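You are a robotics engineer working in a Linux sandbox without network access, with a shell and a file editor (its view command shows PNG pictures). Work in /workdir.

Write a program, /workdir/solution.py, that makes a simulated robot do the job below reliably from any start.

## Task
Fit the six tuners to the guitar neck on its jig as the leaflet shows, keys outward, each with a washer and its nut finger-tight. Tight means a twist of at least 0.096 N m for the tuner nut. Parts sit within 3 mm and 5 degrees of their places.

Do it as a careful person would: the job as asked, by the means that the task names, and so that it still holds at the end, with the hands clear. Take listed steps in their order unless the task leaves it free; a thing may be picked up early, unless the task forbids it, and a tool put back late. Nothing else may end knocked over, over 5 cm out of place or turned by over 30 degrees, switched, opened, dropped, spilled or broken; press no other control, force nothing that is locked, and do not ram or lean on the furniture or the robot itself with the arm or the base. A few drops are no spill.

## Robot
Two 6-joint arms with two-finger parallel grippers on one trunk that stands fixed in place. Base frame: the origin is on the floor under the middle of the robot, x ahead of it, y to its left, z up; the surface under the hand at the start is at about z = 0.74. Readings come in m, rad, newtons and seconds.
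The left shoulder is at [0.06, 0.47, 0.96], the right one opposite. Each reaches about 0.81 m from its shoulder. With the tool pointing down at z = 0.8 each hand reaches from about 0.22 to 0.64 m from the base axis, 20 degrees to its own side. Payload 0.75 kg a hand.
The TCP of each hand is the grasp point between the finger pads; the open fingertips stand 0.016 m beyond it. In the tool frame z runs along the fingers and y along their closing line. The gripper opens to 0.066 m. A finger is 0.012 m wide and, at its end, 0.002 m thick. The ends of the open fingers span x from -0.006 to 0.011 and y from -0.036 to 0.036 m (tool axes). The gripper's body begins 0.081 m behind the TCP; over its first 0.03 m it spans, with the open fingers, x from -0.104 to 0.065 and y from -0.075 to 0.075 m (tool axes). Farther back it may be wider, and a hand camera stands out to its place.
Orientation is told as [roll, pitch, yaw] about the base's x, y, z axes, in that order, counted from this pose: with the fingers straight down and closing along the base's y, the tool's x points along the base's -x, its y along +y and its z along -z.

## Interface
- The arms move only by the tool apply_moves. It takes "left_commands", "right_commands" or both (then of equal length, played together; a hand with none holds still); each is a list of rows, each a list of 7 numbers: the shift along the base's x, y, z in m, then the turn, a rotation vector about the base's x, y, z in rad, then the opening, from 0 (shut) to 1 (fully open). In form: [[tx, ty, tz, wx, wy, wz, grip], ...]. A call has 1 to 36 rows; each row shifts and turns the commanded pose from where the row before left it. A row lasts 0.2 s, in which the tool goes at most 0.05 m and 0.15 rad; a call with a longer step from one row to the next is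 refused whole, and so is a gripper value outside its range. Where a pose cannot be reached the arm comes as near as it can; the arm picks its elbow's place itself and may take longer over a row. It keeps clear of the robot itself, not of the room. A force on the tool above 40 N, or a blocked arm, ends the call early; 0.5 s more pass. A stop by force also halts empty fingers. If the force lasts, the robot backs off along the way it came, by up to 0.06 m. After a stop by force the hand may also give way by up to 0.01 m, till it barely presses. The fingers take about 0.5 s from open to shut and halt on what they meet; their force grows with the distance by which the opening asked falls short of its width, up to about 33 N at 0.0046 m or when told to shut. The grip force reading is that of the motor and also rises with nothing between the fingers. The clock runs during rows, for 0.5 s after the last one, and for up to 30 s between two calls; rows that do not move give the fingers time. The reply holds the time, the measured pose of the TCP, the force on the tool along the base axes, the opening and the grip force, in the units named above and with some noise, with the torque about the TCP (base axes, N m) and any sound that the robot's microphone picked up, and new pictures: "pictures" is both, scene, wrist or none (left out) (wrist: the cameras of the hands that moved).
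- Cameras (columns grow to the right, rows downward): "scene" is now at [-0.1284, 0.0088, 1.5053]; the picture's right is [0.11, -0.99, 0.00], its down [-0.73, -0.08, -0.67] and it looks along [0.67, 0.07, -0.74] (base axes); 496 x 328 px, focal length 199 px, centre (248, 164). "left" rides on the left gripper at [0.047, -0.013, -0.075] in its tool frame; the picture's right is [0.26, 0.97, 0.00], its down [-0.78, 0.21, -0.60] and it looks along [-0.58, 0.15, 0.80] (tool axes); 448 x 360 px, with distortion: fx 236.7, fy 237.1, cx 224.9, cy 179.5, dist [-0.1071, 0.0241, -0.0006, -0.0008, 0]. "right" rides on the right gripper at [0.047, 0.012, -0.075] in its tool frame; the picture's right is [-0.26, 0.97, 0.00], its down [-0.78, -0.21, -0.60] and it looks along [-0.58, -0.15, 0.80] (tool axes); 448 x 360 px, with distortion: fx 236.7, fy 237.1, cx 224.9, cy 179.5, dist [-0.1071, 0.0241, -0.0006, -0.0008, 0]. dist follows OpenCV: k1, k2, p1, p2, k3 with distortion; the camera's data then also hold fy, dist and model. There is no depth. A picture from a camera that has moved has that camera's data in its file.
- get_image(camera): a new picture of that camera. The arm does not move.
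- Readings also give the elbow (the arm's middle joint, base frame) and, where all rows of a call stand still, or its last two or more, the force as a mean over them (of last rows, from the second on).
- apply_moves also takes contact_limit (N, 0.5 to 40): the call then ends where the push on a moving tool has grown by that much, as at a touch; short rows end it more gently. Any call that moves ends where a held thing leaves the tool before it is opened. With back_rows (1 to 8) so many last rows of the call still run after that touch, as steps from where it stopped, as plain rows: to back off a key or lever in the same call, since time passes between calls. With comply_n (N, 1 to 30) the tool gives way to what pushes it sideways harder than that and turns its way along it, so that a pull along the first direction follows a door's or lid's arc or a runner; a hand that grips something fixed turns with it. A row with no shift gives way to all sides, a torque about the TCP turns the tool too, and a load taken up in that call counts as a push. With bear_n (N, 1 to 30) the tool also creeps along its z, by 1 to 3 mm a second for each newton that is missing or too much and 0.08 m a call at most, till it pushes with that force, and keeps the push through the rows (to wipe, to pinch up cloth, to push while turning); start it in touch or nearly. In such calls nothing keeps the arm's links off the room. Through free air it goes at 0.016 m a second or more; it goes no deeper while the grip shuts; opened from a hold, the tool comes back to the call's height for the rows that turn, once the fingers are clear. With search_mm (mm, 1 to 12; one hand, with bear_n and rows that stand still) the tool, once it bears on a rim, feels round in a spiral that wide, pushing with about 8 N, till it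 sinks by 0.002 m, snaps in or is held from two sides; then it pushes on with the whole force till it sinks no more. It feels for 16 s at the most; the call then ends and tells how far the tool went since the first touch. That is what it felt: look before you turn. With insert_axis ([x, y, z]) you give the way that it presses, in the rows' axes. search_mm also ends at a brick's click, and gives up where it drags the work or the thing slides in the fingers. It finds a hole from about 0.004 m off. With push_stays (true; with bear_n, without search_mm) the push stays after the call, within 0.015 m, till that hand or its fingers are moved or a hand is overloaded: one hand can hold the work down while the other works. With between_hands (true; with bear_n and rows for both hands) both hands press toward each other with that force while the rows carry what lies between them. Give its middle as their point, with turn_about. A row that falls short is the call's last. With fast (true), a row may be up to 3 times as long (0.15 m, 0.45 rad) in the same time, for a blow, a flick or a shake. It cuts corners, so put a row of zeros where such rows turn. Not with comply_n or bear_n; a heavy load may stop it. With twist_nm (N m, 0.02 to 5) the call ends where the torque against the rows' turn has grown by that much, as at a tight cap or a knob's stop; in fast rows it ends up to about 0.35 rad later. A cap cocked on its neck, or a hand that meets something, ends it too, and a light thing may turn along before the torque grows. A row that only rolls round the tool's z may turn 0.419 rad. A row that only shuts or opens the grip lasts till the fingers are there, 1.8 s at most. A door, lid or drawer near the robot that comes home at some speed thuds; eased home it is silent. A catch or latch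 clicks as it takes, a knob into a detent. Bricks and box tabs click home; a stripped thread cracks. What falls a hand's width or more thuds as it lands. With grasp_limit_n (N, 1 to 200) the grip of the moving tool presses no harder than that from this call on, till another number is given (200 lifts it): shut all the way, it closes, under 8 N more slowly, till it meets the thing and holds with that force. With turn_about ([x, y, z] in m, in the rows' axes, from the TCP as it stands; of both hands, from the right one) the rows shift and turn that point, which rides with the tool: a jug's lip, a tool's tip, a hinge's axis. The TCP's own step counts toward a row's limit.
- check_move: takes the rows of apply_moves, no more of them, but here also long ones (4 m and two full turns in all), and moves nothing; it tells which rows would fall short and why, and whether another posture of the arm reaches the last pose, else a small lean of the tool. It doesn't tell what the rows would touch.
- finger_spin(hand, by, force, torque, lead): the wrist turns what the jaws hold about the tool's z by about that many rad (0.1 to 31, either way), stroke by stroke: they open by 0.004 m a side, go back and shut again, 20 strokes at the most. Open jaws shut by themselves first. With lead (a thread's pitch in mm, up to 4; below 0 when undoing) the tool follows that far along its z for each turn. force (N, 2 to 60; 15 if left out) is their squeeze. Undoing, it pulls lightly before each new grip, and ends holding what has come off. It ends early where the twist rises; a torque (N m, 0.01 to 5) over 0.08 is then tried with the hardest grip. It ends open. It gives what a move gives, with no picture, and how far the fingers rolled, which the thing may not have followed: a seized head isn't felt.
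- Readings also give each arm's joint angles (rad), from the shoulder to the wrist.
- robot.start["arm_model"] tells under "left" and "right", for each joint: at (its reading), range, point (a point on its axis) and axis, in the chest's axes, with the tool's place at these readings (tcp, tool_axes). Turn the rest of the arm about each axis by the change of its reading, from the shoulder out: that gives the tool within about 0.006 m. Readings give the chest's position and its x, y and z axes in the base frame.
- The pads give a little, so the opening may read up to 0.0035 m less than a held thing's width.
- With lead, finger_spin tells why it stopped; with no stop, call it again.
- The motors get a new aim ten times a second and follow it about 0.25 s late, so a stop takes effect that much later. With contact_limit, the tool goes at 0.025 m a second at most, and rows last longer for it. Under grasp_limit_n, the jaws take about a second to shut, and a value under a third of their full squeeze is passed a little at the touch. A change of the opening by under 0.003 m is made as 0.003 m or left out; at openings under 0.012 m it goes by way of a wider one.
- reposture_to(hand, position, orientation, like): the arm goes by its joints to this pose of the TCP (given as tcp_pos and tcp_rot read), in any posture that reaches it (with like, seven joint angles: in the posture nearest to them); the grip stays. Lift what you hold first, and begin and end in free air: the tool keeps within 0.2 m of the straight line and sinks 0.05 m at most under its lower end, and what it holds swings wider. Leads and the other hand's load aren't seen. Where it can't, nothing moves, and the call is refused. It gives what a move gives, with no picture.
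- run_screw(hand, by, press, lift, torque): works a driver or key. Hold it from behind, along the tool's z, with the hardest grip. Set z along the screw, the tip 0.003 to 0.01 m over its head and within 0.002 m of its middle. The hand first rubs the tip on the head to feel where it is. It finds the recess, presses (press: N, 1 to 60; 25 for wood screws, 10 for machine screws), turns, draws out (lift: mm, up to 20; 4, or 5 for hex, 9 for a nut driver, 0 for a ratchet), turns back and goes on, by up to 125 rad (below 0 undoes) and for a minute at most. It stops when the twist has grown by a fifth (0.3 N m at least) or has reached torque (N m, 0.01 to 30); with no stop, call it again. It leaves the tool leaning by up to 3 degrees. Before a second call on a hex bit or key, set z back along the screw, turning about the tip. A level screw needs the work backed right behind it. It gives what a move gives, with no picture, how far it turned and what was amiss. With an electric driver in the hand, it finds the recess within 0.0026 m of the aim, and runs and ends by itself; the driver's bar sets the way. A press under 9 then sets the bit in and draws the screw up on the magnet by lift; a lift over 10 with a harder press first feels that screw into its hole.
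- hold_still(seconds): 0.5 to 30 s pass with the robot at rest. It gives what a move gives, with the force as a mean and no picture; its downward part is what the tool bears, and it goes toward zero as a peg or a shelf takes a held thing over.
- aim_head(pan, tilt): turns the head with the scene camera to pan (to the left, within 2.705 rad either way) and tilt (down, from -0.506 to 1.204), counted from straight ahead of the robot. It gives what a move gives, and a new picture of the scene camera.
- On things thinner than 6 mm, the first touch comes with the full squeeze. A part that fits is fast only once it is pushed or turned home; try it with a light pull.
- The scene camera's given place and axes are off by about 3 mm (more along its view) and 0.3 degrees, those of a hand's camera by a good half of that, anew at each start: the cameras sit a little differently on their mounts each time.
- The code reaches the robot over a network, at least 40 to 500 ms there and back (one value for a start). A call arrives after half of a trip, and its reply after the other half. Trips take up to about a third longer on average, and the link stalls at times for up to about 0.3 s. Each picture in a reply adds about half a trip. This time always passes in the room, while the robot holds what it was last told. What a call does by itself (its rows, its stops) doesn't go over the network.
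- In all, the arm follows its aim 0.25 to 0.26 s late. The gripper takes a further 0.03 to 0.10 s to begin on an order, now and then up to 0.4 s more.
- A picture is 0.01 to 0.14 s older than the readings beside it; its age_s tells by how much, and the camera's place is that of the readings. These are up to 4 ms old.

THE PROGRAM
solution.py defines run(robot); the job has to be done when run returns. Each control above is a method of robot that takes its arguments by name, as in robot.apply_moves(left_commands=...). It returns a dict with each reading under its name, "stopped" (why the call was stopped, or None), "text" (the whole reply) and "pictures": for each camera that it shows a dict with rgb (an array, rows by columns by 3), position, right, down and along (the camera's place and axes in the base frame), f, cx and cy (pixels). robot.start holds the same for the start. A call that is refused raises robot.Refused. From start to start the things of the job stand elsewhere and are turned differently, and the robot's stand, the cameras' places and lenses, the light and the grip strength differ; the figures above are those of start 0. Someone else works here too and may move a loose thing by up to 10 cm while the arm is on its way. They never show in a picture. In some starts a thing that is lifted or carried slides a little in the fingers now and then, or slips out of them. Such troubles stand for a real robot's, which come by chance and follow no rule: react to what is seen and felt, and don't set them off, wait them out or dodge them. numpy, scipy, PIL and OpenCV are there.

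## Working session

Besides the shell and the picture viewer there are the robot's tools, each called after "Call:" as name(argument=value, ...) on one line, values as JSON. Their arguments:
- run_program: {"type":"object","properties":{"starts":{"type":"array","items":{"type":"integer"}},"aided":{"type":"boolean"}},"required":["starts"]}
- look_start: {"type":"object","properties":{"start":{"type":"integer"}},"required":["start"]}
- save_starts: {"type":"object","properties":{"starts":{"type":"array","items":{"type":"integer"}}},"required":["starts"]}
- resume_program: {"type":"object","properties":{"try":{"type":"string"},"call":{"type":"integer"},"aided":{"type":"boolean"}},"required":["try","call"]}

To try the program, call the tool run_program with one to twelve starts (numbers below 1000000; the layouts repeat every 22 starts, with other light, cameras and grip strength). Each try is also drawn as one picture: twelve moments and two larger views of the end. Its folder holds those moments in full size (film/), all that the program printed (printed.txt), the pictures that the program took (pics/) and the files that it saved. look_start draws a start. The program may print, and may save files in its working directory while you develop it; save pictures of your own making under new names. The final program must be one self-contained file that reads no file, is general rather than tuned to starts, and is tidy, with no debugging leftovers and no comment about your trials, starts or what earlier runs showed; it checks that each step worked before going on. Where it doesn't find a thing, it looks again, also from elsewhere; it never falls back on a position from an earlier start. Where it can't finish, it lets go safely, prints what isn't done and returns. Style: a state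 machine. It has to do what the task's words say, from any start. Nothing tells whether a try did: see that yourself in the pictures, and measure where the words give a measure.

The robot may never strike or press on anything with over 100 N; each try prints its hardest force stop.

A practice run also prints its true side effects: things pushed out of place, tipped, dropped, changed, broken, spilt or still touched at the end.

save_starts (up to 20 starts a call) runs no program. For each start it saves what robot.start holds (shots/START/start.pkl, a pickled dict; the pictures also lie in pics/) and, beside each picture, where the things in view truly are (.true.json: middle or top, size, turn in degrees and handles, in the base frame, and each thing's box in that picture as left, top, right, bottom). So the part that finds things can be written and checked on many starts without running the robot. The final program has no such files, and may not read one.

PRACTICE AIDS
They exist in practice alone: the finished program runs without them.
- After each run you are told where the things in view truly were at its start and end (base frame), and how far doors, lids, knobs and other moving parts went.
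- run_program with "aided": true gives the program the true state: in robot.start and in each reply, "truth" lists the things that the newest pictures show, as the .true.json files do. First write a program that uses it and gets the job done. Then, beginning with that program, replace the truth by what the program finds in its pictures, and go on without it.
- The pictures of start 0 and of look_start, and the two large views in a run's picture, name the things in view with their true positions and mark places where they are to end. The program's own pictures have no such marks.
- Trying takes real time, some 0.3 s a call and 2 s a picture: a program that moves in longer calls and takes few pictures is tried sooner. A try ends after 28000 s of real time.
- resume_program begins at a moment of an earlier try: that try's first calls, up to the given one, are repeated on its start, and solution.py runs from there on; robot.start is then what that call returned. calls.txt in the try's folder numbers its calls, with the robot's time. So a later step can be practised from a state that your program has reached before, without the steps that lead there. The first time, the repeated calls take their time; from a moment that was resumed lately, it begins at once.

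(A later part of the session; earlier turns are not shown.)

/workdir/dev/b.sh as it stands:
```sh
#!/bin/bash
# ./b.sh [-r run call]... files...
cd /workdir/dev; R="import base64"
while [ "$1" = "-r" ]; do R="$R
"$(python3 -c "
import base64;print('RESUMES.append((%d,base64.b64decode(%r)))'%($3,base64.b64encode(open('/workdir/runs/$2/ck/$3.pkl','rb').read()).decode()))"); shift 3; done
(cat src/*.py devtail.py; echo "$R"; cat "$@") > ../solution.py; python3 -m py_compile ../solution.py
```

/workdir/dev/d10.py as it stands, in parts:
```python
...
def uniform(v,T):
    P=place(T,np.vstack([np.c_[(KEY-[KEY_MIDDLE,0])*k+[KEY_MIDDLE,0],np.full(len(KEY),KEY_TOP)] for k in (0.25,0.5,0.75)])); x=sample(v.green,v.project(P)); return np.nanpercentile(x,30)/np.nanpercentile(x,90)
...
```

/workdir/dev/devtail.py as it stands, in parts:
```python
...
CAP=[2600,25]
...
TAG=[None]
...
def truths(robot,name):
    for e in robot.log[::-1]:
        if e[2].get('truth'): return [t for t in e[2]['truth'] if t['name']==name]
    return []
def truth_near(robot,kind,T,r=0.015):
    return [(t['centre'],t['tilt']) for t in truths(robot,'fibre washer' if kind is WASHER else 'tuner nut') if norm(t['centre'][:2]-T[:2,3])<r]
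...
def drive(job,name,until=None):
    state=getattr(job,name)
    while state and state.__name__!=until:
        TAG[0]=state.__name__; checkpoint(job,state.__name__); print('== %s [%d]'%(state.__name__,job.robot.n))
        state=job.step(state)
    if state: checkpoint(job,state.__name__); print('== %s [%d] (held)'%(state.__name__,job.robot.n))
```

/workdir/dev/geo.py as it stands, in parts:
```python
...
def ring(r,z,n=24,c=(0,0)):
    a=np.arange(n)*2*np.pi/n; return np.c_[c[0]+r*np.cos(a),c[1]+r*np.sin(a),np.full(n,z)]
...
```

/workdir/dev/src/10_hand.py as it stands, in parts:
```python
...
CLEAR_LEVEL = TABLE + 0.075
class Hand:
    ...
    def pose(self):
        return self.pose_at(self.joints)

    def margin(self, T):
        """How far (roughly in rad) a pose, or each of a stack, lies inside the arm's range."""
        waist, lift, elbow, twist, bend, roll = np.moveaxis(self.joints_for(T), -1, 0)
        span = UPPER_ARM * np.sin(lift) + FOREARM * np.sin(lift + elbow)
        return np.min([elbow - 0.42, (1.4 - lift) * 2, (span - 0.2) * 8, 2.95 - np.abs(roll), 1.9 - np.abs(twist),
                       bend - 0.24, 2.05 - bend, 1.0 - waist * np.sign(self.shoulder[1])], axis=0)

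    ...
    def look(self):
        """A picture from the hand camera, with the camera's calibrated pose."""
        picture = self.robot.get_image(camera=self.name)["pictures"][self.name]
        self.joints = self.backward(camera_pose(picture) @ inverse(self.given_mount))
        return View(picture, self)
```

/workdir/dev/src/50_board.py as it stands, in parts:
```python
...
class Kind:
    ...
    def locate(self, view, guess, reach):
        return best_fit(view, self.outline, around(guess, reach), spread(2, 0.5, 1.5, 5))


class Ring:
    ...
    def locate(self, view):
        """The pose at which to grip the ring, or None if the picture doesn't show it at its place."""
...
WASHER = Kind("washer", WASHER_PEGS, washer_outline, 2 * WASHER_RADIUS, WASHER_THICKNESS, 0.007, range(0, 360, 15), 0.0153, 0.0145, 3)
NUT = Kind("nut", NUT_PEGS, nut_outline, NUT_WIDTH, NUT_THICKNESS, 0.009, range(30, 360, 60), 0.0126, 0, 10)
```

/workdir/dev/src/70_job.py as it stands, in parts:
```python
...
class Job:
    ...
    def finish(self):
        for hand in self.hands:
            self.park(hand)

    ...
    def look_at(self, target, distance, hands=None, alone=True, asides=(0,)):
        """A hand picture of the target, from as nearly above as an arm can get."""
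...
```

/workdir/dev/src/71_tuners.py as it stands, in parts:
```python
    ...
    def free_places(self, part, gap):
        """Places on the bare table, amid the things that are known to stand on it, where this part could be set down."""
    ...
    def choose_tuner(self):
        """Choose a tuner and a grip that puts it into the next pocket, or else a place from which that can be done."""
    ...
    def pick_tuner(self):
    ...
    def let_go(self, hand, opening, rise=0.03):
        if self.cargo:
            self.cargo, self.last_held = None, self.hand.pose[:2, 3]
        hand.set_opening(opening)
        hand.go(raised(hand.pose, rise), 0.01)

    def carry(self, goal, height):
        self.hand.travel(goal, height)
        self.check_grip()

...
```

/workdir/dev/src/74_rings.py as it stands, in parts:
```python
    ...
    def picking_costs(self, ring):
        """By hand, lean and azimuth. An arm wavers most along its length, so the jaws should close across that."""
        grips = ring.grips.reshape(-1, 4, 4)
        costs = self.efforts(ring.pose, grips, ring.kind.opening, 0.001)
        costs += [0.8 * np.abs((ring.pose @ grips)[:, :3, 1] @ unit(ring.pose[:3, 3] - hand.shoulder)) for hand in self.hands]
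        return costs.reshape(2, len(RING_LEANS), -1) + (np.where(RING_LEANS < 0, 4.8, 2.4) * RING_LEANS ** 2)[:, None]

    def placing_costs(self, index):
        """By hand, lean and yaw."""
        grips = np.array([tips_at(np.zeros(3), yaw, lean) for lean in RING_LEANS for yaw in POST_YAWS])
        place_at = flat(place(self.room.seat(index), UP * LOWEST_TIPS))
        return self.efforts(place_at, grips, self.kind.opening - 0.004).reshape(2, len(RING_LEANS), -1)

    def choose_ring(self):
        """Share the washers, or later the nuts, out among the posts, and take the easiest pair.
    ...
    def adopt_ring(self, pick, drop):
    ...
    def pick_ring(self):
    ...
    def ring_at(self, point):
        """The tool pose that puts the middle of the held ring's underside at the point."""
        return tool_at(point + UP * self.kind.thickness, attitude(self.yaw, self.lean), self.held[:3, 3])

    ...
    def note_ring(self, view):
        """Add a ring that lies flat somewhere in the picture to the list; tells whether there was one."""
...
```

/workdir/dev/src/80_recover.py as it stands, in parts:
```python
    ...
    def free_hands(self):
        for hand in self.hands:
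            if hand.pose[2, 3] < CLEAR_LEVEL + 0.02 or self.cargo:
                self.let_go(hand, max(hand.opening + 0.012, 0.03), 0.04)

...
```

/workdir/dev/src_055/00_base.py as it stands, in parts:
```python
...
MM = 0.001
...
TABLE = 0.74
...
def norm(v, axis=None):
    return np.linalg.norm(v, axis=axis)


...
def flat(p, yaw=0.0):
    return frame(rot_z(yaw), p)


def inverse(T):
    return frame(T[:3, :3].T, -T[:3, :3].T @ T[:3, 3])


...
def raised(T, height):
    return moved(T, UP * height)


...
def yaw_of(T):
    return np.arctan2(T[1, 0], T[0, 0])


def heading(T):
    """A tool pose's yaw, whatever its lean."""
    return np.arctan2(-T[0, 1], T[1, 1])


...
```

```bash
cd /workdir/dev && cat src/20_view* src/72_neck* src/76_nuts*
```

```text
# ---------------------------------------------------------------- pictures

def camera_pose(picture):
    u, _, vt = np.linalg.svd(np.array([picture["right"], picture["down"], picture["along"]], float).T)
    return frame(u @ vt, picture["position"])


def sample(image, uv):
    if image.ndim == 3:
        return np.stack([sample(channel, uv) for channel in cv2.split(image)], -1)
    return map_coordinates(image, [uv[..., 1], uv[..., 0]], order=1, cval=np.nan)


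class View:
    """A picture together with its camera's pose and lens."""

    def __init__(self, picture, hand=None):
        self.rgb = picture["rgb"].astype(np.float32)
        self.red, self.green, self.blue = cv2.split(self.rgb)
        self.grey = self.rgb.mean(2)
        self.focal = np.array([picture["f"], picture.get("fy", picture["f"])])
        self.centre = np.array([picture["cx"], picture["cy"]])
        self.lens = np.array(picture.get("dist", np.zeros(5)), float)
        self.hidden = np.zeros(self.grey.shape, np.uint8)
        self.pose = camera_pose(picture)
        if hand:
            self.joints, self.opening, self.tool = hand.joints, hand.opening, hand.pose
            self.pose = self.tool @ hand.mount
            for side in (-1, 1):
                self.hide(place(self.tool, finger_hull(side, self.opening)), 2)

    @property
    def eye(self):
        return self.pose[:3, 3]

    def project(self, points):
        local = (np.asarray(points) - self.eye) @ self.pose[:3, :3]
        depth = np.maximum(local[..., 2], MM)
        x, y = local[..., 0] / depth, local[..., 1] / depth
        r2 = np.minimum(x * x + y * y, 3)
        k1, k2, p1, p2, k3 = self.lens
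        gain = 1 + r2 * (k1 + r2 * (k2 + r2 * k3))
        return np.stack([x * gain + 2 * p1 * x * y + p2 * (r2 + 2 * x * x),
                         y * gain + p1 * (r2 + 2 * y * y) + 2 * p2 * x * y], -1) * self.focal + self.centre

    def at_height(self, uv, z):
        """Where the rays through the pixels meet the level z."""
        matrix = np.array([[self.focal[0], 0, self.centre[0]], [0, self.focal[1], self.centre[1]], [0, 0, 1]])
        xy = cv2.undistortPoints(np.asarray(uv, float).reshape(-1, 1, 2), matrix, self.lens).reshape(-1, 2)
        rays = np.c_[xy, np.ones(len(xy))] @ self.pose[:3, :3].T
        return self.eye + rays * ((z - self.eye[2]) / np.minimum(rays[:, 2], -1e-3))[:, None]

    def silhouette(self, points, margin=0):
        mask = np.zeros_like(self.hidden)
        hull = cv2.convexHull(np.round(np.clip(self.project(points), -2000, 2000) * 8).astype(np.int32))
        cv2.fillConvexPoly(mask, hull, 1, shift=3)
        return cv2.dilate(mask, np.ones((2 * margin + 1,) * 2, np.uint8)) if margin else mask

    def hide(self, points, margin=0):
        """Leave out the part of the picture that a convex body covers."""
        self.hidden |= self.silhouette(points, margin)

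    def open_at(self, uv):
        return sample(self.hidden.astype(np.float32), uv) < 0.01

    def plan(self, image, T, half, step):
        """The image as seen from above on the xy plane of T; NaN where it is hidden."""
        xs, ys = (np.arange(-round(h / step), round(h / step) + 1) * step for h in half)
        grid = np.stack(np.meshgrid(xs, ys, [0.0], indexing="ij"), -1)[:, :, 0]
        uv = self.project(place(T, grid))
        return np.where(self.open_at(uv), sample(image, uv), np.nan)


class Edges:
    """Points on a thing's outline, across which a grey image brightens along `normals`, or a colour image changes."""

    def __init__(self, image, points, tangents, normals, step, weight=1.0, check=None):
        self.image, self.points, self.tangents, self.normals = image, points, tangents, normals
        self.step, self.weight, self.check = step, weight, check

    def measure(self, view, T, radius):
        """Search the picture across each projected point for the edge; gives the hits."""
        uv = view.project(place(T, self.points))
        along = unit(view.project(place(T, self.points + self.tangents * 1e-4)) - uv)
        across = along[:, ::-1] * [1, -1]
        outward = view.project(place(T, self.points + self.normals * 1e-4)) - uv
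        across *= np.sign((outward * across).sum(1))[:, None]
        offsets = np.arange(-radius - 1.5, radius + 1.51, 0.5)
        profile = sample(self.image, uv[:, None] + across[:, None] * offsets[:, None])
        rise = profile[:, 4:] - profile[:, :-4]
        rise = np.nan_to_num(norm(rise, 2) if rise.ndim == 3 else rise, nan=-999)
        best = np.clip(rise.argmax(1), 1, rise.shape[1] - 2)
        before, peak, after = (rise[np.arange(len(rise)), best + k] for k in (-1, 0, 1))
        offset = offsets[best + 2] + 0.25 * (before - after) / np.minimum(before - 2 * peak + after, -1e-6)
        good = (peak > self.step) & (peak >= np.maximum(before, after)) & (np.minimum(before, after) > -900)
        hits = uv + across * np.where(good, offset, 0)[:, None]
        visible = view.open_at(uv)
        good &= visible & view.open_at(hits)
        if self.check:
            good &= self.check(hits, across)
        return self.points[good], hits[good], across[good], np.full(good.sum(), self.weight), visible.sum()


class Fit:
    """The pose at which a thing's outline matches a picture, near a guess with the given spread along `axes`."""

    def __init__(self, view, outline, guess, spread, radii=(6, 4, 2.5, 1.5), axes=np.eye(3)):
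        x = np.zeros(6)

        def pose(x):
            return frame(rot(axes @ x[3:]) @ guess[:3, :3], guess[:3, 3] + axes @ x[:3])

        def misses(x):
            return ((view.project(place(pose(x), points)) - hits) * across).sum(1)

        for radius in radii:
            found = [edges.measure(view, pose(x), radius) for edges in outline(view, pose(x))]
            points, hits, across, weights = (np.concatenate([f[k] for f in found]) for k in range(4))
            scale = max(0.4, radius / 4)
            for _ in range(4):
                miss = misses(x)
                J = np.stack([(misses(x + 1e-6 * e) - miss) / 1e-6 for e in np.eye(6)], 1)
                w = weights / (1 + (miss / scale) ** 2) / (2 * scale) ** 2
                information = J.T @ (J * w[:, None])
                x = x - np.linalg.solve(information + np.diag(spread ** -2), J.T @ (w * miss) + x / spread ** 2)
        self.pose = pose(x)
        self.count = int((np.abs(misses(x)) < 0.8).sum())
        self.share = self.count / max(sum(f[4] for f in found), 1)


def best_fit(view, outline, guesses, freedom):
    return max((Fit(view, outline, guess, freedom, (3, 2, 1.5, 1.5)) for guess in guesses), key=lambda fit: fit.count)


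def around(guess, reach, step=1.5 * MM):
    """The guess shifted level over a round grid."""
    shifts = lattice(*[np.arange(-(reach // step), reach // step + 1) * step] * 2, [0])
    return [moved(guess, shift) for shift in shifts if norm(shift) < reach + step / 2]


def spread(across, height, tilt, yaw):
    return np.array([across * MM, across * MM, height * MM, tilt * DEG, tilt * DEG, yaw * DEG])


def facing(view, T, points, normals):
    """Which of the upright walls under these points the camera sees."""
    return ((place(inverse(T), view.eye) - points) * normals).sum(1) > 0


class Pattern:
    """What a level thing looks like from above: polygons that are bright (+), dark (-) or either (0)."""

    def __init__(self, step, *layers):
        self.step = step
        cells = np.ceil(np.abs(np.vstack([corners[:, :2] for corners, _ in layers])).max(0) / step).astype(int)
        self.half, values = cells * step, np.zeros(2 * cells + 1, np.float32)
        for corners, value in layers:
            cv2.fillPoly(values, [np.round((corners[:, :2] / step + cells)[:, ::-1] * 8).astype(np.int32)], value, shift=3)
        self.values = np.where(values > 0, values / values[values > 0].sum(), values / -values[values < 0].sum())

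    def search(self, view, image, guess, reach, yaws):
        """The best pose within reach of the guess, and how well it matches (up to 1)."""
        matches = []
        for yaw in yaws:
            T = guess @ flat((0, 0, 0), yaw * DEG)
            plan = np.ma.masked_invalid(view.plan(image, T, self.half + reach, self.step))
            plan = plan.filled(plan.mean() if plan.count() else 0).astype(np.float32)
            contrast, mean, power = (cv2.matchTemplate(values, weights / 2, cv2.TM_CCORR) for values, weights in
                                     ((plan, self.values), (plan, np.abs(self.values)), (plan ** 2, np.abs(self.values))))
            scores = contrast / np.sqrt(np.maximum(power - mean ** 2, 0) + 150)
            shift = np.unravel_index(scores.argmax(), scores.shape) - (np.array(scores.shape) - 1) / 2
            matches.append((T @ flat([*shift * self.step, 0]), float(scores.max())))
        return max(matches, key=lambda match: match[1])


def grown(corners, margin):
    return corners + np.sign(corners - corners.mean(0)) * margin


def disc(centre, radius):
    return circle((*centre[:2], 0), radius, 16)[0]


def level(T, z):
    """The pose set upright at the height z."""
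    return flat([*T[:2, 3], z], yaw_of(T))


    # ------------------------------------------------------------ the neck onto the posts

    def find_neck(self):
        self.sight_loose_neck()
        return self.pick_neck

    def track_neck(self, guess, reach=0.02):
        """The neck's pose as the right hand's camera sees it."""
        view = self.right.look()
        fit = best_fit(view, head_outline, [raised(guess, k * 0.004) for k in range(-6, 3)], spread(2, 3, 1.5, 1))
        if fit.share < 0.6:
            fit = max(fit, locate_neck(view, guess, reach, 9), key=lambda fit: fit.count)
        trace("  neck", round(fit.share, 2), (fit.pose[:3, 3] - self.room.plate[:3, 3] - UP * NECK_SEAT) * 1e3, rotvec(fit.pose[:3, :3] @ self.room.plate[:3, :3].T) / DEG, "vs guess", (fit.pose[:3, 3] - guess[:3, 3]) * 1e3, "op %.1f" % (self.left.opening * 1e3), self.left.reply["left_ft_force"])
        if fit.share < 0.45:
            raise Trouble("the headstock is out of sight")
        return fit.pose

    def pick_neck(self):
        """The left hand takes the neck where it balances, while the right hand's camera watches the headstock."""
        room = self.room
        self.hand = hand = self.left
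        self.goal = raised(room.plate, NECK_SEAT)
        hand.grip = NECK_OPENING / FULL_OPENING
        grips = [G for G in NECK_GRIPS
                 if hand.margin(np.array([raised(T, h) @ G for T in (room.neck, self.goal) for h in (0, 0.05)])).min() > 0.02]
        if not grips:
            raise Trouble("the neck is out of reach")
        hand.travel(raised(room.neck @ grips[0], 0.08))
        self.grip = next((G for G in grips if hand.allows(moved(room.neck @ G, [-0.003, 0, 0]))), grips[-1])
        trace("neck grip", [k for k, G in enumerate(NECK_GRIPS) if G is self.grip], (room.neck @ self.grip)[:3, 3] * 1e3)
        hand.travel(raised(room.neck @ self.grip, 0.035))
        neck = self.track_neck(room.neck)
        if apart(neck, room.neck) > 0.004 or angle_between(neck, room.neck) > 4 * DEG:
            return self.find_neck
        hand.settle(raised(room.neck @ self.grip, 0.028), across=1.5 * MM, height=3 * MM, angle=1.5 * DEG)
        hand.go(room.neck @ self.grip, 0.008)
        hand.settle(room.neck @ self.grip, across=1.2 * MM, height=1.2 * MM, angle=1.5 * DEG, tries=6)
        hand.set_opening(0, grasp_limit_n=FULL_GRIP)
        if not 0.04 < hand.opening < 0.054:
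            self.let_go(hand, NECK_OPENING, 0.06)
            return self.find_neck
        self.hold("neck", self.track_neck(room.neck), 0.03)
        return self.carry_neck

    def follow_neck(self):
        """See anew how the neck lies in the hand; gives its pose."""
        hand = self.left
        self.check_grip()
        neck = self.track_neck(hand.pose @ self.held)
        self.held = inverse(hand.pose) @ neck
        return neck

    def carry_neck(self):
        room, hand = self.room, self.left
        hand.go(raised(hand.pose, 0.012), 0.004)
        room.neck = self.follow_neck()
        lifted = raised(self.goal, 0.05)
        view = self.look_at(lifted[:3, 3] - UP * 0.02, 0.2, [self.right], alone=False)
        plate = Fit(view, plate_outline, room.plate, spread(1, 1, 0.2, 0.2), (4, 3, 2, 1.5))
        trace("plate", plate.share, (plate.pose[:3, 3] - room.plate[:3, 3]) * 1e3, rotvec(plate.pose[:3, :3]) / DEG)
        self.goal = raised(plate.pose, NECK_SEAT)
        hand.go(level(room.neck, lifted[2, 3]) @ inverse(self.held), 0.01)
        hand.go(raised(self.goal, 0.05) @ inverse(self.held), 0.015)
        return self.align_neck

    def align_neck(self):
        """Bring the holes over the posts, and down to just over the bushes."""
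        hand, neck = self.left, self.follow_neck()
        for _ in range(12):
            twist = np.abs(rotvec(neck[:3, :3] @ self.goal[:3, :3].T))
            if (twist < np.array([0.6, 1.2, 0.3]) * DEG).all():
                break
            hand.go(raised(self.goal, 0.041) @ inverse(self.held))
            neck = self.follow_neck()
        for height, across in ((0.037, 0.8), (0.031, 1.0), (0.026, 0.35)):
            hand.settle(raised(self.goal, height) @ inverse(self.held), self.held[:3, 3], across * MM, 1.2 * MM, np.pi, 16)
            self.follow_neck()
        return self.lower_neck

    def lower_neck(self):
        """Feel the holes onto the bushes and let the neck down."""
        hand, held = self.left, self.held
        for k in range(14):
            miss = self.goal[:3, 3] - (hand.pose @ self.held)[:3, 3]
            lag = hand.error(self.goal @ inverse(held), held[:3, 3])[2] - miss[2]
            trace("lag %.1f" % (lag * 1e3))
            if -miss[2] < 0.019 or lag > 0.007:
                break
            stuck = lag > 0.0015
            dither = 0.7 * MM * stuck * np.array([np.cos(2.4 * k), np.sin(2.4 * k)])
            hand.nudge(np.r_[0.8 * miss[:2] + dither, -(0.6 if stuck else 1.5) * MM], held[:3, 3])
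            self.follow_neck()
        if (hand.pose @ self.held)[2, 3] - self.goal[2, 3] > 0.019:
            hand.go(raised(hand.pose, 0.022), 0.005)
            return self.align_neck if self.visits["align_neck"] % 3 else self.set_neck_down
        hand.go(raised(hand.pose, (self.goal @ inverse(held))[2, 3] - 0.002 - hand.pose[2, 3]), 0.002)
        self.track_neck(self.goal)
        self.let_go(hand, NECK_OPENING + 0.002, 0.06)
        return self.check_neck

    def set_neck_down(self):
        """Put a neck that won't go on back on the table, so that the tuners can be looked over."""
        room, hand = self.room, self.left
        neck = hand.pose @ self.held
        hand.go(level(neck, self.goal[2, 3] + 0.05) @ inverse(self.held), 0.005)
        hand.go(level(room.neck_place, self.goal[2, 3] + 0.05) @ inverse(self.held), 0.015)
        hand.go(raised(room.neck_place, 0.014) @ inverse(self.held), 0.008)
        hand.touch_down(room.neck_place @ self.grip, PAD, 0.002)
        room.neck = room.neck_place
        self.let_go(hand, NECK_OPENING + 0.002, 0.06)
        return self.check_tuners

    def check_neck(self):
        room = self.room
        room.neck = self.track_neck(raised(self.goal, 0.016))
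        trace(truths(self.robot, "guitar neck"), [(t['tilt'], t['foot_top_z']) for t in truths(self.robot, 'tuner')])
        if norm(room.neck[:3, 3] - self.goal[:3, 3]) > 2.5 * MM:
            return self.pick_neck
        room.neck, room.neck_on = raised(room.plate, NECK_SEAT), True
        return self.next_step

    # ------------------------------------------------------------ turning a nut down

    def plan_strokes(self):
        """Choose the hand and lean that give long strokes well within the arm's range."""
        seat = self.room.seat(self.seat)
        shape, obstacles = Shape(STROKE_OPENING), self.room.obstacles(apart_from=seat)
        yaws = np.arange(0, 360, 5) * DEG
        plans = []
        for lean in np.array([0, -8, -15, -22, -28, -34, -39, -43, -47]) * DEG:
            poses = np.array([tips_at(place(seat, UP * LOWEST_TIPS), yaw, lean) for yaw in yaws])
            free = np.array([shape.clearance(T, obstacles) > 0.002 for T in poses])
            for hand in self.hands:
                margins = np.where(free, np.minimum(hand.margin(poses), hand.margin(raised(poses, 0.025))), -1)
                for flats in range(1, 6):
                    worst = np.min([np.roll(margins, -k) for k in range(12 * flats + 3)], axis=0)
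                    if worst.max() > 0.01:
                        cost = 1 / flats + lean ** 2 + 0.05 / (0.03 + worst.max())
                        plans.append((cost, hand, lean, yaws[worst.argmax()], flats * FLAT + 10 * DEG))
        if not plans:
            raise Trouble("no hand can turn a nut")
        cost, self.hand, self.lean, self.yaw, self.span = min(plans, key=lambda plan: plan[0])
        trace("strokes", self.hand.name, "lean", self.lean / DEG, "from", self.yaw / DEG, "span", self.span / DEG, "cost %.2f" % cost)
        self.foot, self.resisted = seat[:3, 3], 0
        hand = self.take(self.hand)
        hand.grip = 0.045 / FULL_OPENING
        hand.travel(self.stroke_pose(self.stroke_start(), 0.016))
        return self.check_nut

    def stroke_start(self):
        """The first yaw of the range at which the pads meet two flats."""
        return self.yaw + self.span - (self.yaw + self.span - self.phase) % FLAT

    def stroke_pose(self, yaw, lift=0.0):
        return tips_at(self.foot + UP * (max(self.nut_top - 0.0062, LOWEST_TIPS) + lift), yaw, self.lean)

    def arc(self, start, end, lifts, step=7.6 * DEG):
        count = int(abs(end - start) / step) + 1
        return [self.stroke_pose(start + (end - start) * k, np.interp(k, np.linspace(0, 1, len(lifts)), lifts))
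                for k in np.arange(1, count + 1) / count]

    def check_nut(self):
        """See how far down its thread the nut is, and where its flats are."""
        room, hand = self.room, self.hand
        view = hand.look()
        self.foot = self.see_posts(view, self.seat)
        fit = find_nut(view, self.foot, self.phase + FLAT / 2)
        trace("nut", fit.count, round(fit.share, 2), (fit.pose[:3, 3] - self.foot) * 1e3, round(wrap(yaw_of(fit.pose) - self.phase - FLAT / 2, FLAT) / DEG), "expected %.1f" % (self.nut_top * 1e3), [(t['centre'], t['tilt']) for t in truths(self.robot, 'tuner nut') if norm(t['centre'][:2] - self.foot[:2]) < 0.02])
        if fit.share < 0.45:
            room.nuts.remove(self.seat)
            self.last_held = self.foot[:2]
            return self.search_ring
        top, phase = fit.pose[2, 3] - self.foot[2], yaw_of(fit.pose) - FLAT / 2
        self.nut_top = min(top, LOOSE_NUT_TOP) if top > self.nut_top + 3.2 * MM else max(self.nut_top, TIGHT_NUT_TOP)
        is_down = self.nut_top < TIGHT_NUT_TOP + 0.7 * MM
        if self.resisted > (1 if is_down else 4) and abs(wrap(phase - self.seen_phase, FLAT)) < 12 * DEG:
            room.tight.append(self.seat)
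            return self.next_step
        self.phase = self.seen_phase = phase
        hand.grip = STROKE_OPENING / FULL_OPENING
        hand.follow(self.arc(self.hand_yaw(), self.stroke_start(), [0.016, 0.006]))
        return self.grip_nut

    def hand_yaw(self):
        middle = self.yaw + self.span / 2
        return middle + wrap(heading(self.hand.pose) - middle)

    def grip_nut(self):
        """Shut gently on two flats, so that a fingertip that is too low does the washer no harm."""
        hand, goal = self.hand, self.stroke_pose(self.stroke_start())
        n = self.robot.n
        ok = hand.settle(goal, PAD, across=1.3 * MM, height=0.7 * MM if self.nut_top < 0.0375 else 1.5 * MM, angle=4 * DEG)
        self.anchor = hand.pose
        hand.set_opening(0, grasp_limit_n=8)
        trace("top %.2f" % (self.nut_top * 1e3), "yaw %.0f" % (self.hand_yaw() / DEG), ok, self.robot.n - n, hand.error(goal, PAD) * 1e3, "op %.1f" % (hand.opening * 1e3))
        if abs(hand.opening - NUT_WIDTH) < 0.001:
            return self.turn_nut
        return self.leave_nut

    def turn_nut(self):
        """One clockwise stroke, bit by bit where the thread nears its end.

        Once the nut has resisted, a short, slow and harder stroke follows, which it must resist as well.
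        """
        hand, start, trial = self.hand, self.stroke_start(), self.resisted > 0
        end = max(self.yaw, start - 28 * DEG) if trial else self.yaw
        press = -np.interp(self.nut_top, [0.036, 0.039], [0, 0.002])
        path = [self.anchor] + self.arc(start, end, [press, press, press, 0], (2.5 if trial else 7.6) * DEG)
        free_turns = (self.nut_top - TIGHT_NUT_TOP) / THREAD_PITCH - 0.6
        count = 6 if trial else max(int(free_turns * 360 / 7.6), 4)
        resisted = False
        while len(path) > 1 and not resisted:
            try:
                stopped = hand.follow(path[1:count + 1], since=path[0], twist_nm=TIGHT_TWIST if trial else SNUG_TWIST,
                                      grasp_limit_n=STROKE_GRIP)["stopped"]
            except Lost:
                stopped = True
            path, count = path[min(count, len(path) - 1):], 6 if trial else 4
            resisted = stopped or hand.opening > PRISED_OPENING or apart(hand.pose, path[0]) > 0.006
        self.phase = self.hand_yaw()
        self.nut_top -= (start - self.phase) / (2 * np.pi) * THREAD_PITCH
        trace("     turned %.0f" % ((start - self.phase) / DEG), hand.error(path[0], PAD) * 1e3, "op %.1f" % (hand.opening * 1e3), hand.reply[hand.name + "_moment"][2], [(t['centre'][2], t['yaw']) for t in truths(self.robot, 'tuner nut') if norm(t['centre'][:2] - self.foot[:2]) < 0.02], "RESISTED" if resisted else "", "trial" if trial else "")
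        self.resisted = self.resisted + 1 if resisted else 0
        if resisted or self.nut_top < TIGHT_NUT_TOP - 1.5 * THREAD_PITCH:
            return self.leave_nut
        hand.set_opening(STROKE_OPENING)
        hand.follow(self.arc(self.phase, self.stroke_start(), [0.003, 0.003, 0.001]), since=path[0])
        return self.grip_nut

    def leave_nut(self):
        hand = self.hand
        hand.set_opening(STROKE_OPENING)
        hand.go(self.stroke_pose(self.hand_yaw(), 0.016), 0.008)
        hand.set_opening(0.045)
        return self.check_nut
```

```bash
cd /workdir/dev && cat ed.py && cat rep.py && cat pre2.py && cat off.py && cat > x5.py <<'EOF'
CAP[0]=900
@dev
def run(job,name):
    drive(job,name,'choose_tuner')
    room,robot=job.room,job.robot; rng=np.random.default_rng(int(room.plate[0,3]*1e5))
    def tn(kind): return truths(robot,'fibre washer' if kind is WASHER else 'tuner nut')
    def drop(kind,p):
        hand=job.hand; goal=job.ring_at(np.r_[p,TABLE+0.078]); job.carry(goal,CLEAR_LEVEL)
        TAG[0]='held'; v=hand.look(); g=hand.pose@job.held; fit=kind.locate(v,g,1.6*MM)
        print('CARRIED',kind.name,round(fit.share,2),(fit.pose-g)[:3,3]*1e3,truth_near(robot,kind,g,0.025),'op %.1f'%(hand.opening*1e3))
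        job.let_go(hand,0.03,0.005); robot.hold_still(seconds=1); TAG[0]='dropped'
        found=job.note_ring(job.look_at(np.r_[p,TABLE],0.19))
        print('LANDED',kind.name,found,p*1e3,[(t['centre'],t['tilt']) for t in tn(kind) if t['centre'][2]<0.752]); TAG[0]=None
        return found
    for k in range(7):
        kind=NUT if k>=5 else WASHER
        room.washers=list(range(6)) if kind is NUT else [s for s in range(6) if s!=k%6]; room.nuts=[s for s in range(6) if s!=k%6]
        try:
            job.choose_ring(); TAG[0]='pick'; print('== pick',robot.n)
            if job.pick_ring().__name__=='put_ring_off': print('MISSED peg'); continue
            job.yaw=heading(job.hand.pose)
            P=[p for p in job.free_places(job.ring.pose,0.04) if job.hand.margin(job.ring_at(np.r_[p,TABLE+0.078]))>0.02 and all(norm(p-c)>0.04 for c in room.used_spots)]
            p=P[rng.integers(len(P))]
            if not drop(kind,p): continue
            job.ring=ring=room.rings[-1]; job.spot=None
            pick=job.picking_costs(ring); pick+=rng.uniform(0,1,pick.shape[:2])[...,None]
            job.adopt_ring(pick,np.where(np.isfinite(job.placing_costs(job.seat)),0,3.0)); TAG[0]='flatpick'; print('== flatpick',robot.n)
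            for t in range(3):
                ok=job.pick_ring().__name__!='put_ring_off'
                if ok: break
                print('MISSED flat')
            if not ok: room.used_spots.append(ring.pose[:2,3]); continue
            job.yaw=heading(job.hand.pose)
            drop(kind,ring.pose[:2,3])
            room.used_spots.append(ring.pose[:2,3])
            for r in room.rings:
                if r.peg is None: r.misses=100
        except (Trouble,ValueError) as e:
            print('!! TROUBLE',e,robot.n); job.free_hands()
    for k in range(4):
        try:
            job.choose_tuner(); TAG[0]='tpick'
            if job.pick_tuner().__name__ not in('seat_tuner','set_tuner_down'): continue
            hand=job.hand
            P=[p for p in job.free_places(job.tuner,0.03) if hand.margin(raised(flat([*p,TABLE],yaw_of(job.tuner)),0.08)@inverse(job.held))>0.02] or [job.tuner[:2,3]]
            p=P[rng.integers(len(P))]
            if k==3: p=room.plate[:2,3]+rng.uniform(-0.05,0.05,2)
            goal=raised(flat([*p,TABLE],yaw_of(job.tuner)),rng.uniform(0.05,0.1))@inverse(job.held)
            if hand.margin(goal)<0.01: goal=raised(hand.pose,0.07); p=goal[:2,3]
            job.carry(goal,CLEAR_LEVEL+0.02); job.let_go(hand,0.03,0.005); robot.hold_still(seconds=1); TAG[0]='toppled'
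            job.look_at(np.r_[p,TABLE],0.22); job.look_at(np.r_[p,TABLE],0.16)
            print('TUNER',p*1e3,[t for t in truths(robot,'tuner') if norm(t['centre'][:2]-p)<0.1 and t['tilt']>3])
        except (Trouble,ValueError) as e:
            print('!! TROUBLE',e,robot.n); job.free_hands()
    job.finish()
EOF
./b.sh x5.py
```

```text
def sub(f,a,b,c=1):
    f='/workdir/dev/'+f if '/' in f or f=='devtail.py' else [x for x in __import__('glob').glob('/workdir/dev/src/%s*'%f)][0]
    s=open(f).read(); assert a in s,(f,a); open(f,'w').write(s.replace(a,b,c))
def cut(f,a,b,new):
    f=[x for x in __import__('glob').glob('/workdir/dev/src/%s*'%f)][0]
    s=open(f).read(); i=s.index(a); j=s.index(b,i+1) if b else len(s); open(f,'w').write(s[:i]+new+s[j:])
import sys,glob,re,os
# summary of runs: rep.py first [last]
a=int(sys.argv[1]); b=int(sys.argv[2]) if len(sys.argv)>2 else 999
for d in sorted(glob.glob('/workdir/runs/*')):
    n=int(os.path.basename(d).split('_')[0])
    if not a<=n<=b or not os.path.exists(d+'/out.txt'): continue
    L=open(d+'/out.txt').read().split('\n'); st=[l.split()[1] for l in L if l.startswith('== ')]
    c=lambda s: st.count(s)
    print('####',os.path.basename(d),'last:',[l for l in L if l.startswith('== ')][-1][3:],'| pickT',c('pick_tuner'),'seat',c('seat_tuner'),'down',c('set_tuner_down'),'neck',c('pick_neck'),c('align_neck'),'ring',c('pick_ring'),'chkW',c('check_washer'),'plans',c('plan_strokes'),'chkN',c('check_nut'),'strokes',c('turn_nut'))
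    cur=''; out=[]
    for i,l in enumerate(L):
        if l.startswith('== '): cur=l[3:]
        if l.startswith('!!') or 'Error' in l or ('stopped' in l and 'torque grew' not in l and "['" not in l) or any(w in l for w in ('thud','crack','heard','bad grip','not at its')): out.append(('   '+cur+' | '+re.sub(' +',' ',l))[:150])
    print('\n'.join(out[:int(os.environ.get('N',6))])+(' ...+%d'%(len(out)-int(os.environ.get('N',6))) if len(out)>int(os.environ.get('N',6)) else '')) if out else 0
import glob,pickle,sys
exec(''.join(open(_f).read() for _f in sorted(glob.glob('/workdir/dev/src/*.py'))))
trace=print
from plot import plot,grid
np.set_printoptions(suppress=True,linewidth=200,precision=2)
def load(run): return pickle.load(open(f'/workdir/runs/{run}/log.pkl','rb'))
class _H: pass
def views(run,tag=None,hand=None):
    L=load(run); out=[]
    for d in pickle.load(open(f'/workdir/runs/{run}/views.pkl','rb')):
        if (tag and d['tag']!=tag) or (hand and d['hand']!=hand): continue
        h=_H(); h.joints=d['joints']; h.opening=d['opening']; h.pose=d['tool']; h.mount=inverse(d['tool'])@d['pose']
        v=View(L[d['n']][2]['pictures'][d['hand']],h); v.n=d['n']; v.tag=d['tag']; v.hand=d['hand']; v.truth=L[d['n']][2].get('truth'); v.run=run; out.append(v)
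    return out
def sv(name,im): cv2.imwrite('/workdir/v/'+name,np.clip(im,0,255).astype(np.uint8)[...,::-1])
def draw(v,sets,sc=2,crop=None,gamma=1.0,label=None):
    im=cv2.resize((255*(v.rgb/255)**gamma).astype(np.uint8),None,fx=sc,fy=sc,interpolation=cv2.INTER_CUBIC)
    for P,c in zip(sets,[(0,255,0),(0,255,255),(255,0,255),(255,255,0),(60,120,255)]*9):
        if len(P):
            for q in v.project(P): cv2.circle(im,tuple(np.clip(np.round((q+.5)*sc-.5),-9999,9999).astype(int)),1,c,-1)
    if crop is not None:
        c,r=crop; u=np.round((v.project(np.array(c))+.5)*sc).astype(int); r=int(r*sc); im=cv2.copyMakeBorder(im,2*r,2*r,2*r,2*r,0); u=np.clip(u,-r,[448*sc+r,360*sc+r]).astype(int); im=im[u[1]+r:u[1]+3*r,u[0]+r:u[0]+3*r]
    im=np.ascontiguousarray(im[::-1,::-1]); cv2.putText(im,str(label if label is not None else getattr(v,'n','')),(3,14),0,0.5,(255,255,0)); return im
# offline restore of a checkpoint
import glob,pickle,sys
exec(''.join(open(_f).read() for _f in sorted(glob.glob('/workdir/dev/src/*.py')))+open('/workdir/dev/devtail.py').read())
from plot import plot,grid
class _R:
    n=0; log=[]
def job_at(run,n): return restore(_R(),open('/workdir/runs/%s/ck/%d.pkl'%(run,n),'rb').read())
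```

Call:
run_program(starts=[0,2,4,6,9,13,15,17], aided=true)

```text
start 0: the program ran to its end; ended at 566 s after 436 calls; force stops 0; side effects: none; picture: runs/056_start0/film.png
truly, at the start (base frame, m): guitar neck middle [0.379, 0.163, 0.754], turned -88.0 degrees; tuner middle [0.489, -0.468, 0.762], turned -85.0 degrees; tuner middle [0.569, -0.462, 0.762], turned 33.0 degrees; fibre washer middle [0.616, -0.27, 0.761], turned -91.0 degrees; tuner middle [0.502, -0.208, 0.762], turned -17.0 degrees; fibre washer middle [0.65, -0.271, 0.761], turned -91.0 degrees; tuner middle [0.483, -0.285, 0.762], turned 69.0 degrees; fibre washer middle [0.581, -0.303, 0.761], turned -91.0 degrees; tuner middle [0.4, -0.276, 0.762], turned 143.0 degrees; fibre washer middle [0.615, -0.304, 0.761], turned -91.0 degrees; tuner middle [0.72, -0.256, 0.762], turned 58.0 degrees; fibre washer middle [0.649, -0.305, 0.761], turned -91.0 degrees; tuner nut middle [0.58, -0.337, 0.763], turned -91.0 degrees; tuner nut middle [0.614, -0.338, 0.763], turned -91.0 degrees; tuner nut middle [0.648, -0.339, 0.763], turned -91.0 degrees; tuner nut middle [0.579, -0.371, 0.763], turned -91.0 degrees
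truly, at the end (base frame, m): guitar neck middle [0.379, 0.163, 0.754], turned -88.0 degrees; tuner middle [0.425, -0.323, 0.762], turned -84.0 degrees; tuner middle [0.604, -0.433, 0.748], turned 152.0 degrees; tuner middle [0.406, -0.22, 0.762], turned -16.0 degrees; tuner middle [0.483, -0.285, 0.762], turned 69.0 degrees; tuner middle [0.43, -0.195, 0.769], turned 146.0 degrees; tuner nut middle [0.646, -0.372, 0.763], turned -91.0 degrees; peg board middle [0.613, -0.321, 0.752], turned -91.0 degrees

start 2: the program ran to its end; ended at 628 s after 362 calls; force stops 0; side effects: none; picture: runs/056_start2/film.png
truly, at the start (base frame, m): guitar neck middle [0.283, 0.322, 0.754], turned -92.0 degrees; tuner middle [0.403, -0.177, 0.762], turned 25.0 degrees; fibre washer middle [0.486, -0.033, 0.761], turned -91.0 degrees; tuner middle [0.564, -0.24, 0.762], turned -36.0 degrees; tuner middle [0.282, -0.197, 0.762], turned -92.0 degrees; tuner middle [0.386, -0.044, 0.762], turned -172.0 degrees; fibre washer middle [0.485, -0.067, 0.761], turned -91.0 degrees; tuner middle [0.301, -0.072, 0.762], turned -109.0 degrees; tuner middle [0.681, -0.141, 0.762], turned 30.0 degrees; tuner nut middle [0.485, -0.101, 0.763], turned -91.0 degrees; tuner nut middle [0.519, -0.135, 0.763], turned -91.0 degrees; tuner leaflet middle [0.648, 0.236, 0.873], turned -79.0 degrees
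truly, at the end (base frame, m): guitar neck middle [0.283, 0.322, 0.754], turned -92.0 degrees; tuner middle [0.403, -0.177, 0.762], turned 25.0 degrees; tuner middle [0.564, -0.24, 0.762], turned -36.0 degrees; tuner middle [0.282, -0.198, 0.762], turned -94.0 degrees; tuner middle [0.444, 0.102, 0.778], turned 178.0 degrees; fibre washer middle [0.484, -0.066, 0.761], turned -91.0 degrees; tuner middle [0.325, -0.027, 0.762], turned -109.0 degrees; tuner middle [0.681, -0.141, 0.762], turned 30.0 degrees; tuner nut middle [0.517, -0.101, 0.763], turned -91.0 degrees; tuner nut middle [0.551, -0.102, 0.763], turned -91.0 degrees; tuner nut middle [0.607, -0.175, 0.743], turned -147.0 degrees; tuner nut middle [0.55, -0.136, 0.763], turned -91.0 degrees

start 4: the program ran to its end; ended at 724 s after 513 calls; force stops 0; side effects: none; picture: runs/056_start4/film.png
truly, at the start (base frame, m): guitar neck middle [0.251, 0.173, 0.754], turned -85.0 degrees; tuner middle [0.455, -0.382, 0.762], turned 163.0 degrees; tuner middle [0.3, -0.424, 0.762], turned -160.0 degrees; fibre washer middle [0.583, -0.212, 0.761], turned -88.0 degrees; tuner middle [0.401, -0.322, 0.762], turned -20.0 degrees; fibre washer middle [0.617, -0.211, 0.761], turned -88.0 degrees; tuner middle [0.587, -0.394, 0.762], turned 135.0 degrees; fibre washer middle [0.55, -0.247, 0.761], turned -88.0 degrees; tuner middle [0.431, -0.228, 0.762], turned -70.0 degrees; fibre washer middle [0.584, -0.246, 0.761], turned -88.0 degrees; tuner middle [0.263, -0.235, 0.762], turned 71.0 degrees; fibre washer middle [0.617, -0.245, 0.761], turned -88.0 degrees; tuner nut middle [0.55, -0.281, 0.763], turned -88.0 degrees; tuner nut middle [0.584, -0.28, 0.763], turned -88.0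 degrees; tuner nut middle [0.618, -0.279, 0.763], turned -88.0 degrees; tuner nut middle [0.551, -0.315, 0.763], turned -88.0 degrees
truly, at the end (base frame, m): guitar neck middle [0.251, 0.173, 0.754], turned -85.0 degrees; tuner middle [0.387, -0.36, 0.751], turned -75.0 degrees; fibre washer middle [0.505, -0.418, 0.741], turned 111.0 degrees; tuner middle [0.467, -0.228, 0.762], turned -159.0 degrees; tuner middle [0.399, -0.319, 0.762], turned -28.0 degrees; fibre washer middle [0.612, -0.211, 0.761], turned -88.0 degrees; tuner middle [0.587, -0.394, 0.762], turned 135.0 degrees; tuner middle [0.469, -0.14, 0.779], turned -179.0 degrees; fibre washer middle [0.579, -0.246, 0.761], turned -88.0 degrees; tuner middle [0.263, -0.235, 0.762], turned 71.0 degrees; tuner nut middle [0.285, -0.274, 0.747], turned -11.0 degrees; tail block middle [0.408, 0.845, 0.76], turned 0.0 degrees; peg board middle [0.58, -0.263, 0.752], turned -88.0 degrees

start 6: the program ran to its end; ended at 828 s after 502 calls; force stops 0; side effects: none; picture: runs/056_start6/film.png
truly, at the start (base frame, m): guitar neck middle [0.235, 0.383, 0.754], turned -90.0 degrees; fibre washer middle [0.455, -0.08, 0.761], turned -88.0 degrees; tuner middle [0.277, 0.006, 0.762], turned -173.0 degrees; fibre washer middle [0.489, -0.079, 0.761], turned -88.0 degrees; tuner middle [0.23, -0.174, 0.762], turned -79.0 degrees; fibre washer middle [0.523, -0.078, 0.761], turned -88.0 degrees; tuner middle [0.216, -0.278, 0.762], turned -74.0 degrees; fibre washer middle [0.456, -0.114, 0.761], turned -88.0 degrees; tuner middle [0.227, -0.095, 0.762], turned -86.0 degrees; fibre washer middle [0.49, -0.113, 0.761], turned -88.0 degrees; tuner middle [0.603, -0.084,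 0.762], turned -3.0 degrees; fibre washer middle [0.524, -0.112, 0.761], turned -88.0 degrees; tuner nut middle [0.457, -0.148, 0.763], turned -88.0 degrees; tuner nut middle [0.491, -0.147, 0.763], turned -88.0 degrees; tuner nut middle [0.525, -0.145, 0.763], turned -88.0 degrees; tuner nut middle [0.459, -0.182, 0.763], turned -88.0 degrees
truly, at the end (base frame, m):

start 9: the program ran to its end; ended at 366 s after 250 calls; force stops 3, the hardest at 48 N; side effects: none; picture: runs/056_start9/film.png
truly, at the start (base frame, m): guitar neck middle [0.304, 0.206, 0.754], turned -92.0 degrees; tuner middle [0.328, -0.352, 0.762], turned -112.0 degrees; fibre washer middle [0.543, -0.282, 0.761], turned -101.0 degrees; tuner middle [0.604, -0.479, 0.762], turned -106.0 degrees; fibre washer middle [0.577, -0.288, 0.761], turned -101.0 degrees; tuner middle [0.293, -0.224, 0.762], turned -79.0 degrees; fibre washer middle [0.61, -0.295, 0.761], turned -101.0 degrees; tuner middle [0.564, 0.029, 0.762], turned 19.0 degrees; fibre washer middle [0.537, -0.315, 0.761], turned -101.0 degrees; tuner middle [0.587, -0.088, 0.762], turned 60.0 degrees; fibre washer middle [0.57, -0.321, 0.761], turned -101.0 degrees; tuner middle [0.395, -0.41, 0.762], turned -143.0 degrees; fibre washer middle [0.604, -0.328, 0.761], turned -101.0 degrees; tuner nut middle [0.53, -0.348, 0.763], turned -101.0 degrees; tuner nut middle [0.564, -0.355, 0.763], turned -101.0 degrees; tuner nut middle [0.597, -0.361, 0.763], turned -101.0 degrees
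truly, at the end (base frame, m): guitar neck middle [0.304, 0.206, 0.754], turned -92.0 degrees; tuner middle [0.383, -0.109, 0.773], turned -129.0 degrees; tuner middle [0.604, -0.479, 0.762], turned -106.0 degrees; tuner middle [0.316, -0.157, 0.762], turned -76.0 degrees; tuner middle [0.564, 0.029, 0.762], turned 19.0 degrees; tuner middle [0.587, -0.088, 0.762], turned 60.0 degrees; tuner middle [0.399, -0.229, 0.751], turned -59.0 degrees; tuner nut middle [0.371, -0.253, 0.743], turned 25.0 degrees; tuner nut middle [0.557, -0.388, 0.763], turned -101.0 degrees; tuner nut middle [0.59, -0.395, 0.763], turned -101.0 degrees; peg board middle [0.567, -0.338, 0.752], turned -101.0 degrees; tail block middle [0.408, 0.845, 0.76], turned 0.0 degrees; short brace middle [0.358, 0.888, 0.745], turned 0.0 degrees

start 13: the program ran to its end; ended at 673 s after 378 calls; force stops 0; side effects: none; picture: runs/056_start13/film.png
truly, at the start (base frame, m): guitar neck middle [0.374, 0.273, 0.754], turned -89.0 degrees; tuner middle [0.448, -0.324, 0.762], turned 145.0 degrees; fibre washer middle [0.543, -0.132, 0.761], turned -106.0 degrees; tuner middle [0.356, -0.085, 0.762], turned 128.0 degrees; fibre washer middle [0.576, -0.141, 0.761], turned -106.0 degrees; tuner middle [0.381, -0.15, 0.762], turned 68.0 degrees; fibre washer middle [0.609, -0.151, 0.761], turned -106.0 degrees; tuner middle [0.45, 0.142, 0.762], turned 178.0 degrees; fibre washer middle [0.534, -0.165, 0.761], turned -106.0 degrees; tuner middle [0.627, 0.165, 0.762], turned -152.0 degrees; fibre washer middle [0.566, -0.174, 0.761], turned -106.0 degrees; tuner middle [0.653, -0.324, 0.762], turned -23.0 degrees; fibre washer middle [0.599, -0.184, 0.761], turned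 -106.0 degrees; tuner nut middle [0.524, -0.197, 0.763], turned -106.0 degrees; tuner nut middle [0.557, -0.207, 0.763], turned -106.0 degrees; tuner nut middle [0.59, -0.216, 0.763], turned -106.0 degrees
truly, at the end (base frame, m): guitar neck middle [0.374, 0.273, 0.754], turned -89.0 degrees; tuner middle [0.448, -0.324, 0.762], turned 145.0 degrees; fibre washer middle [0.432, -0.238, 0.741], turned 36.0 degrees; tuner middle [0.364, -0.075, 0.762], turned 126.0 degrees; fibre washer middle [0.363, -0.303, 0.741], turned -97.0 degrees; tuner middle [0.382, -0.146, 0.762], turned 68.0 degrees; tuner middle [0.452, 0.15, 0.762], turned 179.0 degrees; tuner middle [0.627, 0.165, 0.762], turned -152.0 degrees; tuner middle [0.653, -0.324, 0.762], turned -23.0 degrees; fibre washer middle [0.597, -0.183, 0.761], turned -107.0 degrees; tuner nut middle [0.587, -0.215, 0.763], turned -107.0 degrees; tuner nut middle [0.435, -0.148, 0.743], turned 174.0 degrees; tuner nut middle [0.545, -0.238, 0.763], turned -107.0 degrees; tuner nut middle [0.578, -0.248, 0.763], turned -106.0 degrees

start 15: the program ran to its end; ended at 741 s after 463 calls; force stops 0; side effects: none; picture: runs/056_start15/film.png
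truly, at the start (base frame, m): guitar neck middle [0.36, 0.385, 0.754], turned -99.0 degrees; tuner middle [0.425, -0.136, 0.762], turned -111.0 degrees; fibre washer middle [0.529, -0.101, 0.761], turned -90.0 degrees; tuner middle [0.427, -0.206, 0.762], turned -158.0 degrees; fibre washer middle [0.563, -0.101, 0.761], turned -90.0 degrees; tuner middle [0.279, -0.049, 0.762], turned 142.0 degrees; fibre washer middle [0.597, -0.101, 0.761], turned -90.0 degrees; tuner middle [0.574, -0.027, 0.762], turned -25.0 degrees; fibre washer middle [0.529, -0.135, 0.761], turned -90.0 degrees; tuner middle [0.347, -0.166, 0.762], turned 58.0 degrees; fibre washer middle [0.563, -0.135, 0.761], turned -90.0 degrees; tuner middle [0.682, -0.239, 0.762], turned 74.0 degrees; fibre washer middle [0.597, -0.135, 0.761], turned -90.0 degrees; tuner nut middle [0.529, -0.169, 0.763], turned -90.0 degrees; tuner nut middle [0.563, -0.169, 0.763], turned -90.0 degrees; tuner nut middle [0.597, -0.169, 0.763], turned -90.0 degrees
truly, at the end (base frame, m): guitar neck middle [0.36, 0.385, 0.754], turned -99.0 degrees; tuner middle [0.425, -0.136, 0.762], turned -112.0 degrees; fibre washer middle [0.529, -0.101, 0.761], turned -90.0 degrees; tuner middle [0.427, -0.206, 0.762], turned -158.0 degrees; fibre washer middle [0.347, -0.007, 0.741], turned -81.0 degrees; tuner middle [0.313, -0.014, 0.762], turned 143.0 degrees; fibre washer middle [0.449, -0.089, 0.741], turned -89.0 degrees; tuner middle [0.574, -0.027, 0.762], turned -25.0 degrees; fibre washer middle [0.323, -0.061, 0.741], turned -93.0 degrees; tuner middle [0.34, -0.059, 0.762], turned 42.0 degrees; fibre washer middle [0.563, -0.135, 0.761], turned -90.0 degrees; tuner middle [0.682, -0.239, 0.762], turned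 74.0 degrees; tuner nut middle [0.528, -0.169, 0.763], turned -90.0 degrees; tuner nut middle [0.476, -0.103, 0.743], turned -55.0 degrees; tuner nut middle [0.596, -0.203, 0.763], turned -90.0 degrees

start 17: the program ran to its end; ended at 537 s after 356 calls; force stops 0; side effects: none; picture: runs/056_start17/film.png
truly, at the start (base frame, m): guitar neck middle [0.255, 0.304, 0.754], turned -92.0 degrees; tuner middle [0.229, -0.091, 0.762], turned -24.0 degrees; fibre washer middle [0.492, -0.133, 0.761], turned -107.0 degrees; tuner middle [0.319, -0.246, 0.762], turned -74.0 degrees; fibre washer middle [0.524, -0.143, 0.761], turned -107.0 degrees; tuner middle [0.282, -0.391, 0.762], turned -139.0 degrees; fibre washer middle [0.557, -0.153, 0.761], turned -107.0 degrees; tuner middle [0.325, -0.31, 0.762], turned 79.0 degrees; fibre washer middle [0.482, -0.165, 0.761], turned -107.0 degrees; tuner middle [0.55, -0.017, 0.762], turned -45.0 degrees; fibre washer middle [0.514, -0.175, 0.761], turned -107.0 degrees; tuner middle [0.311, -0.136, 0.762], turned 121.0 degrees; fibre washer middle [0.547, -0.185, 0.761], turned -107.0 degrees; tuner nut middle [0.472, -0.198, 0.763], turned -107.0 degrees; tuner nut middle [0.504, -0.208, 0.763], turned -107.0 degrees; tuner nut middle [0.537, -0.218, 0.763], turned -107.0 degrees
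truly, at the end (base frame, m): guitar neck middle [0.255, 0.304, 0.754], turned -92.0 degrees; tuner middle [0.229, -0.091, 0.762], turned -24.0 degrees; tuner middle [0.325, -0.093, 0.764], turned -116.0 degrees; tuner middle [0.257, -0.224, 0.762], turned -139.0 degrees; fibre washer middle [0.386, -0.265, 0.741], turned -127.0 degrees; tuner middle [0.325, -0.31, 0.762], turned 79.0 degrees; tuner middle [0.55, -0.017, 0.762], turned -45.0 degrees; tuner middle [0.339, -0.2, 0.762], turned 121.0 degrees; peg board middle [0.507, -0.191, 0.752], turned -107.0 degrees
```

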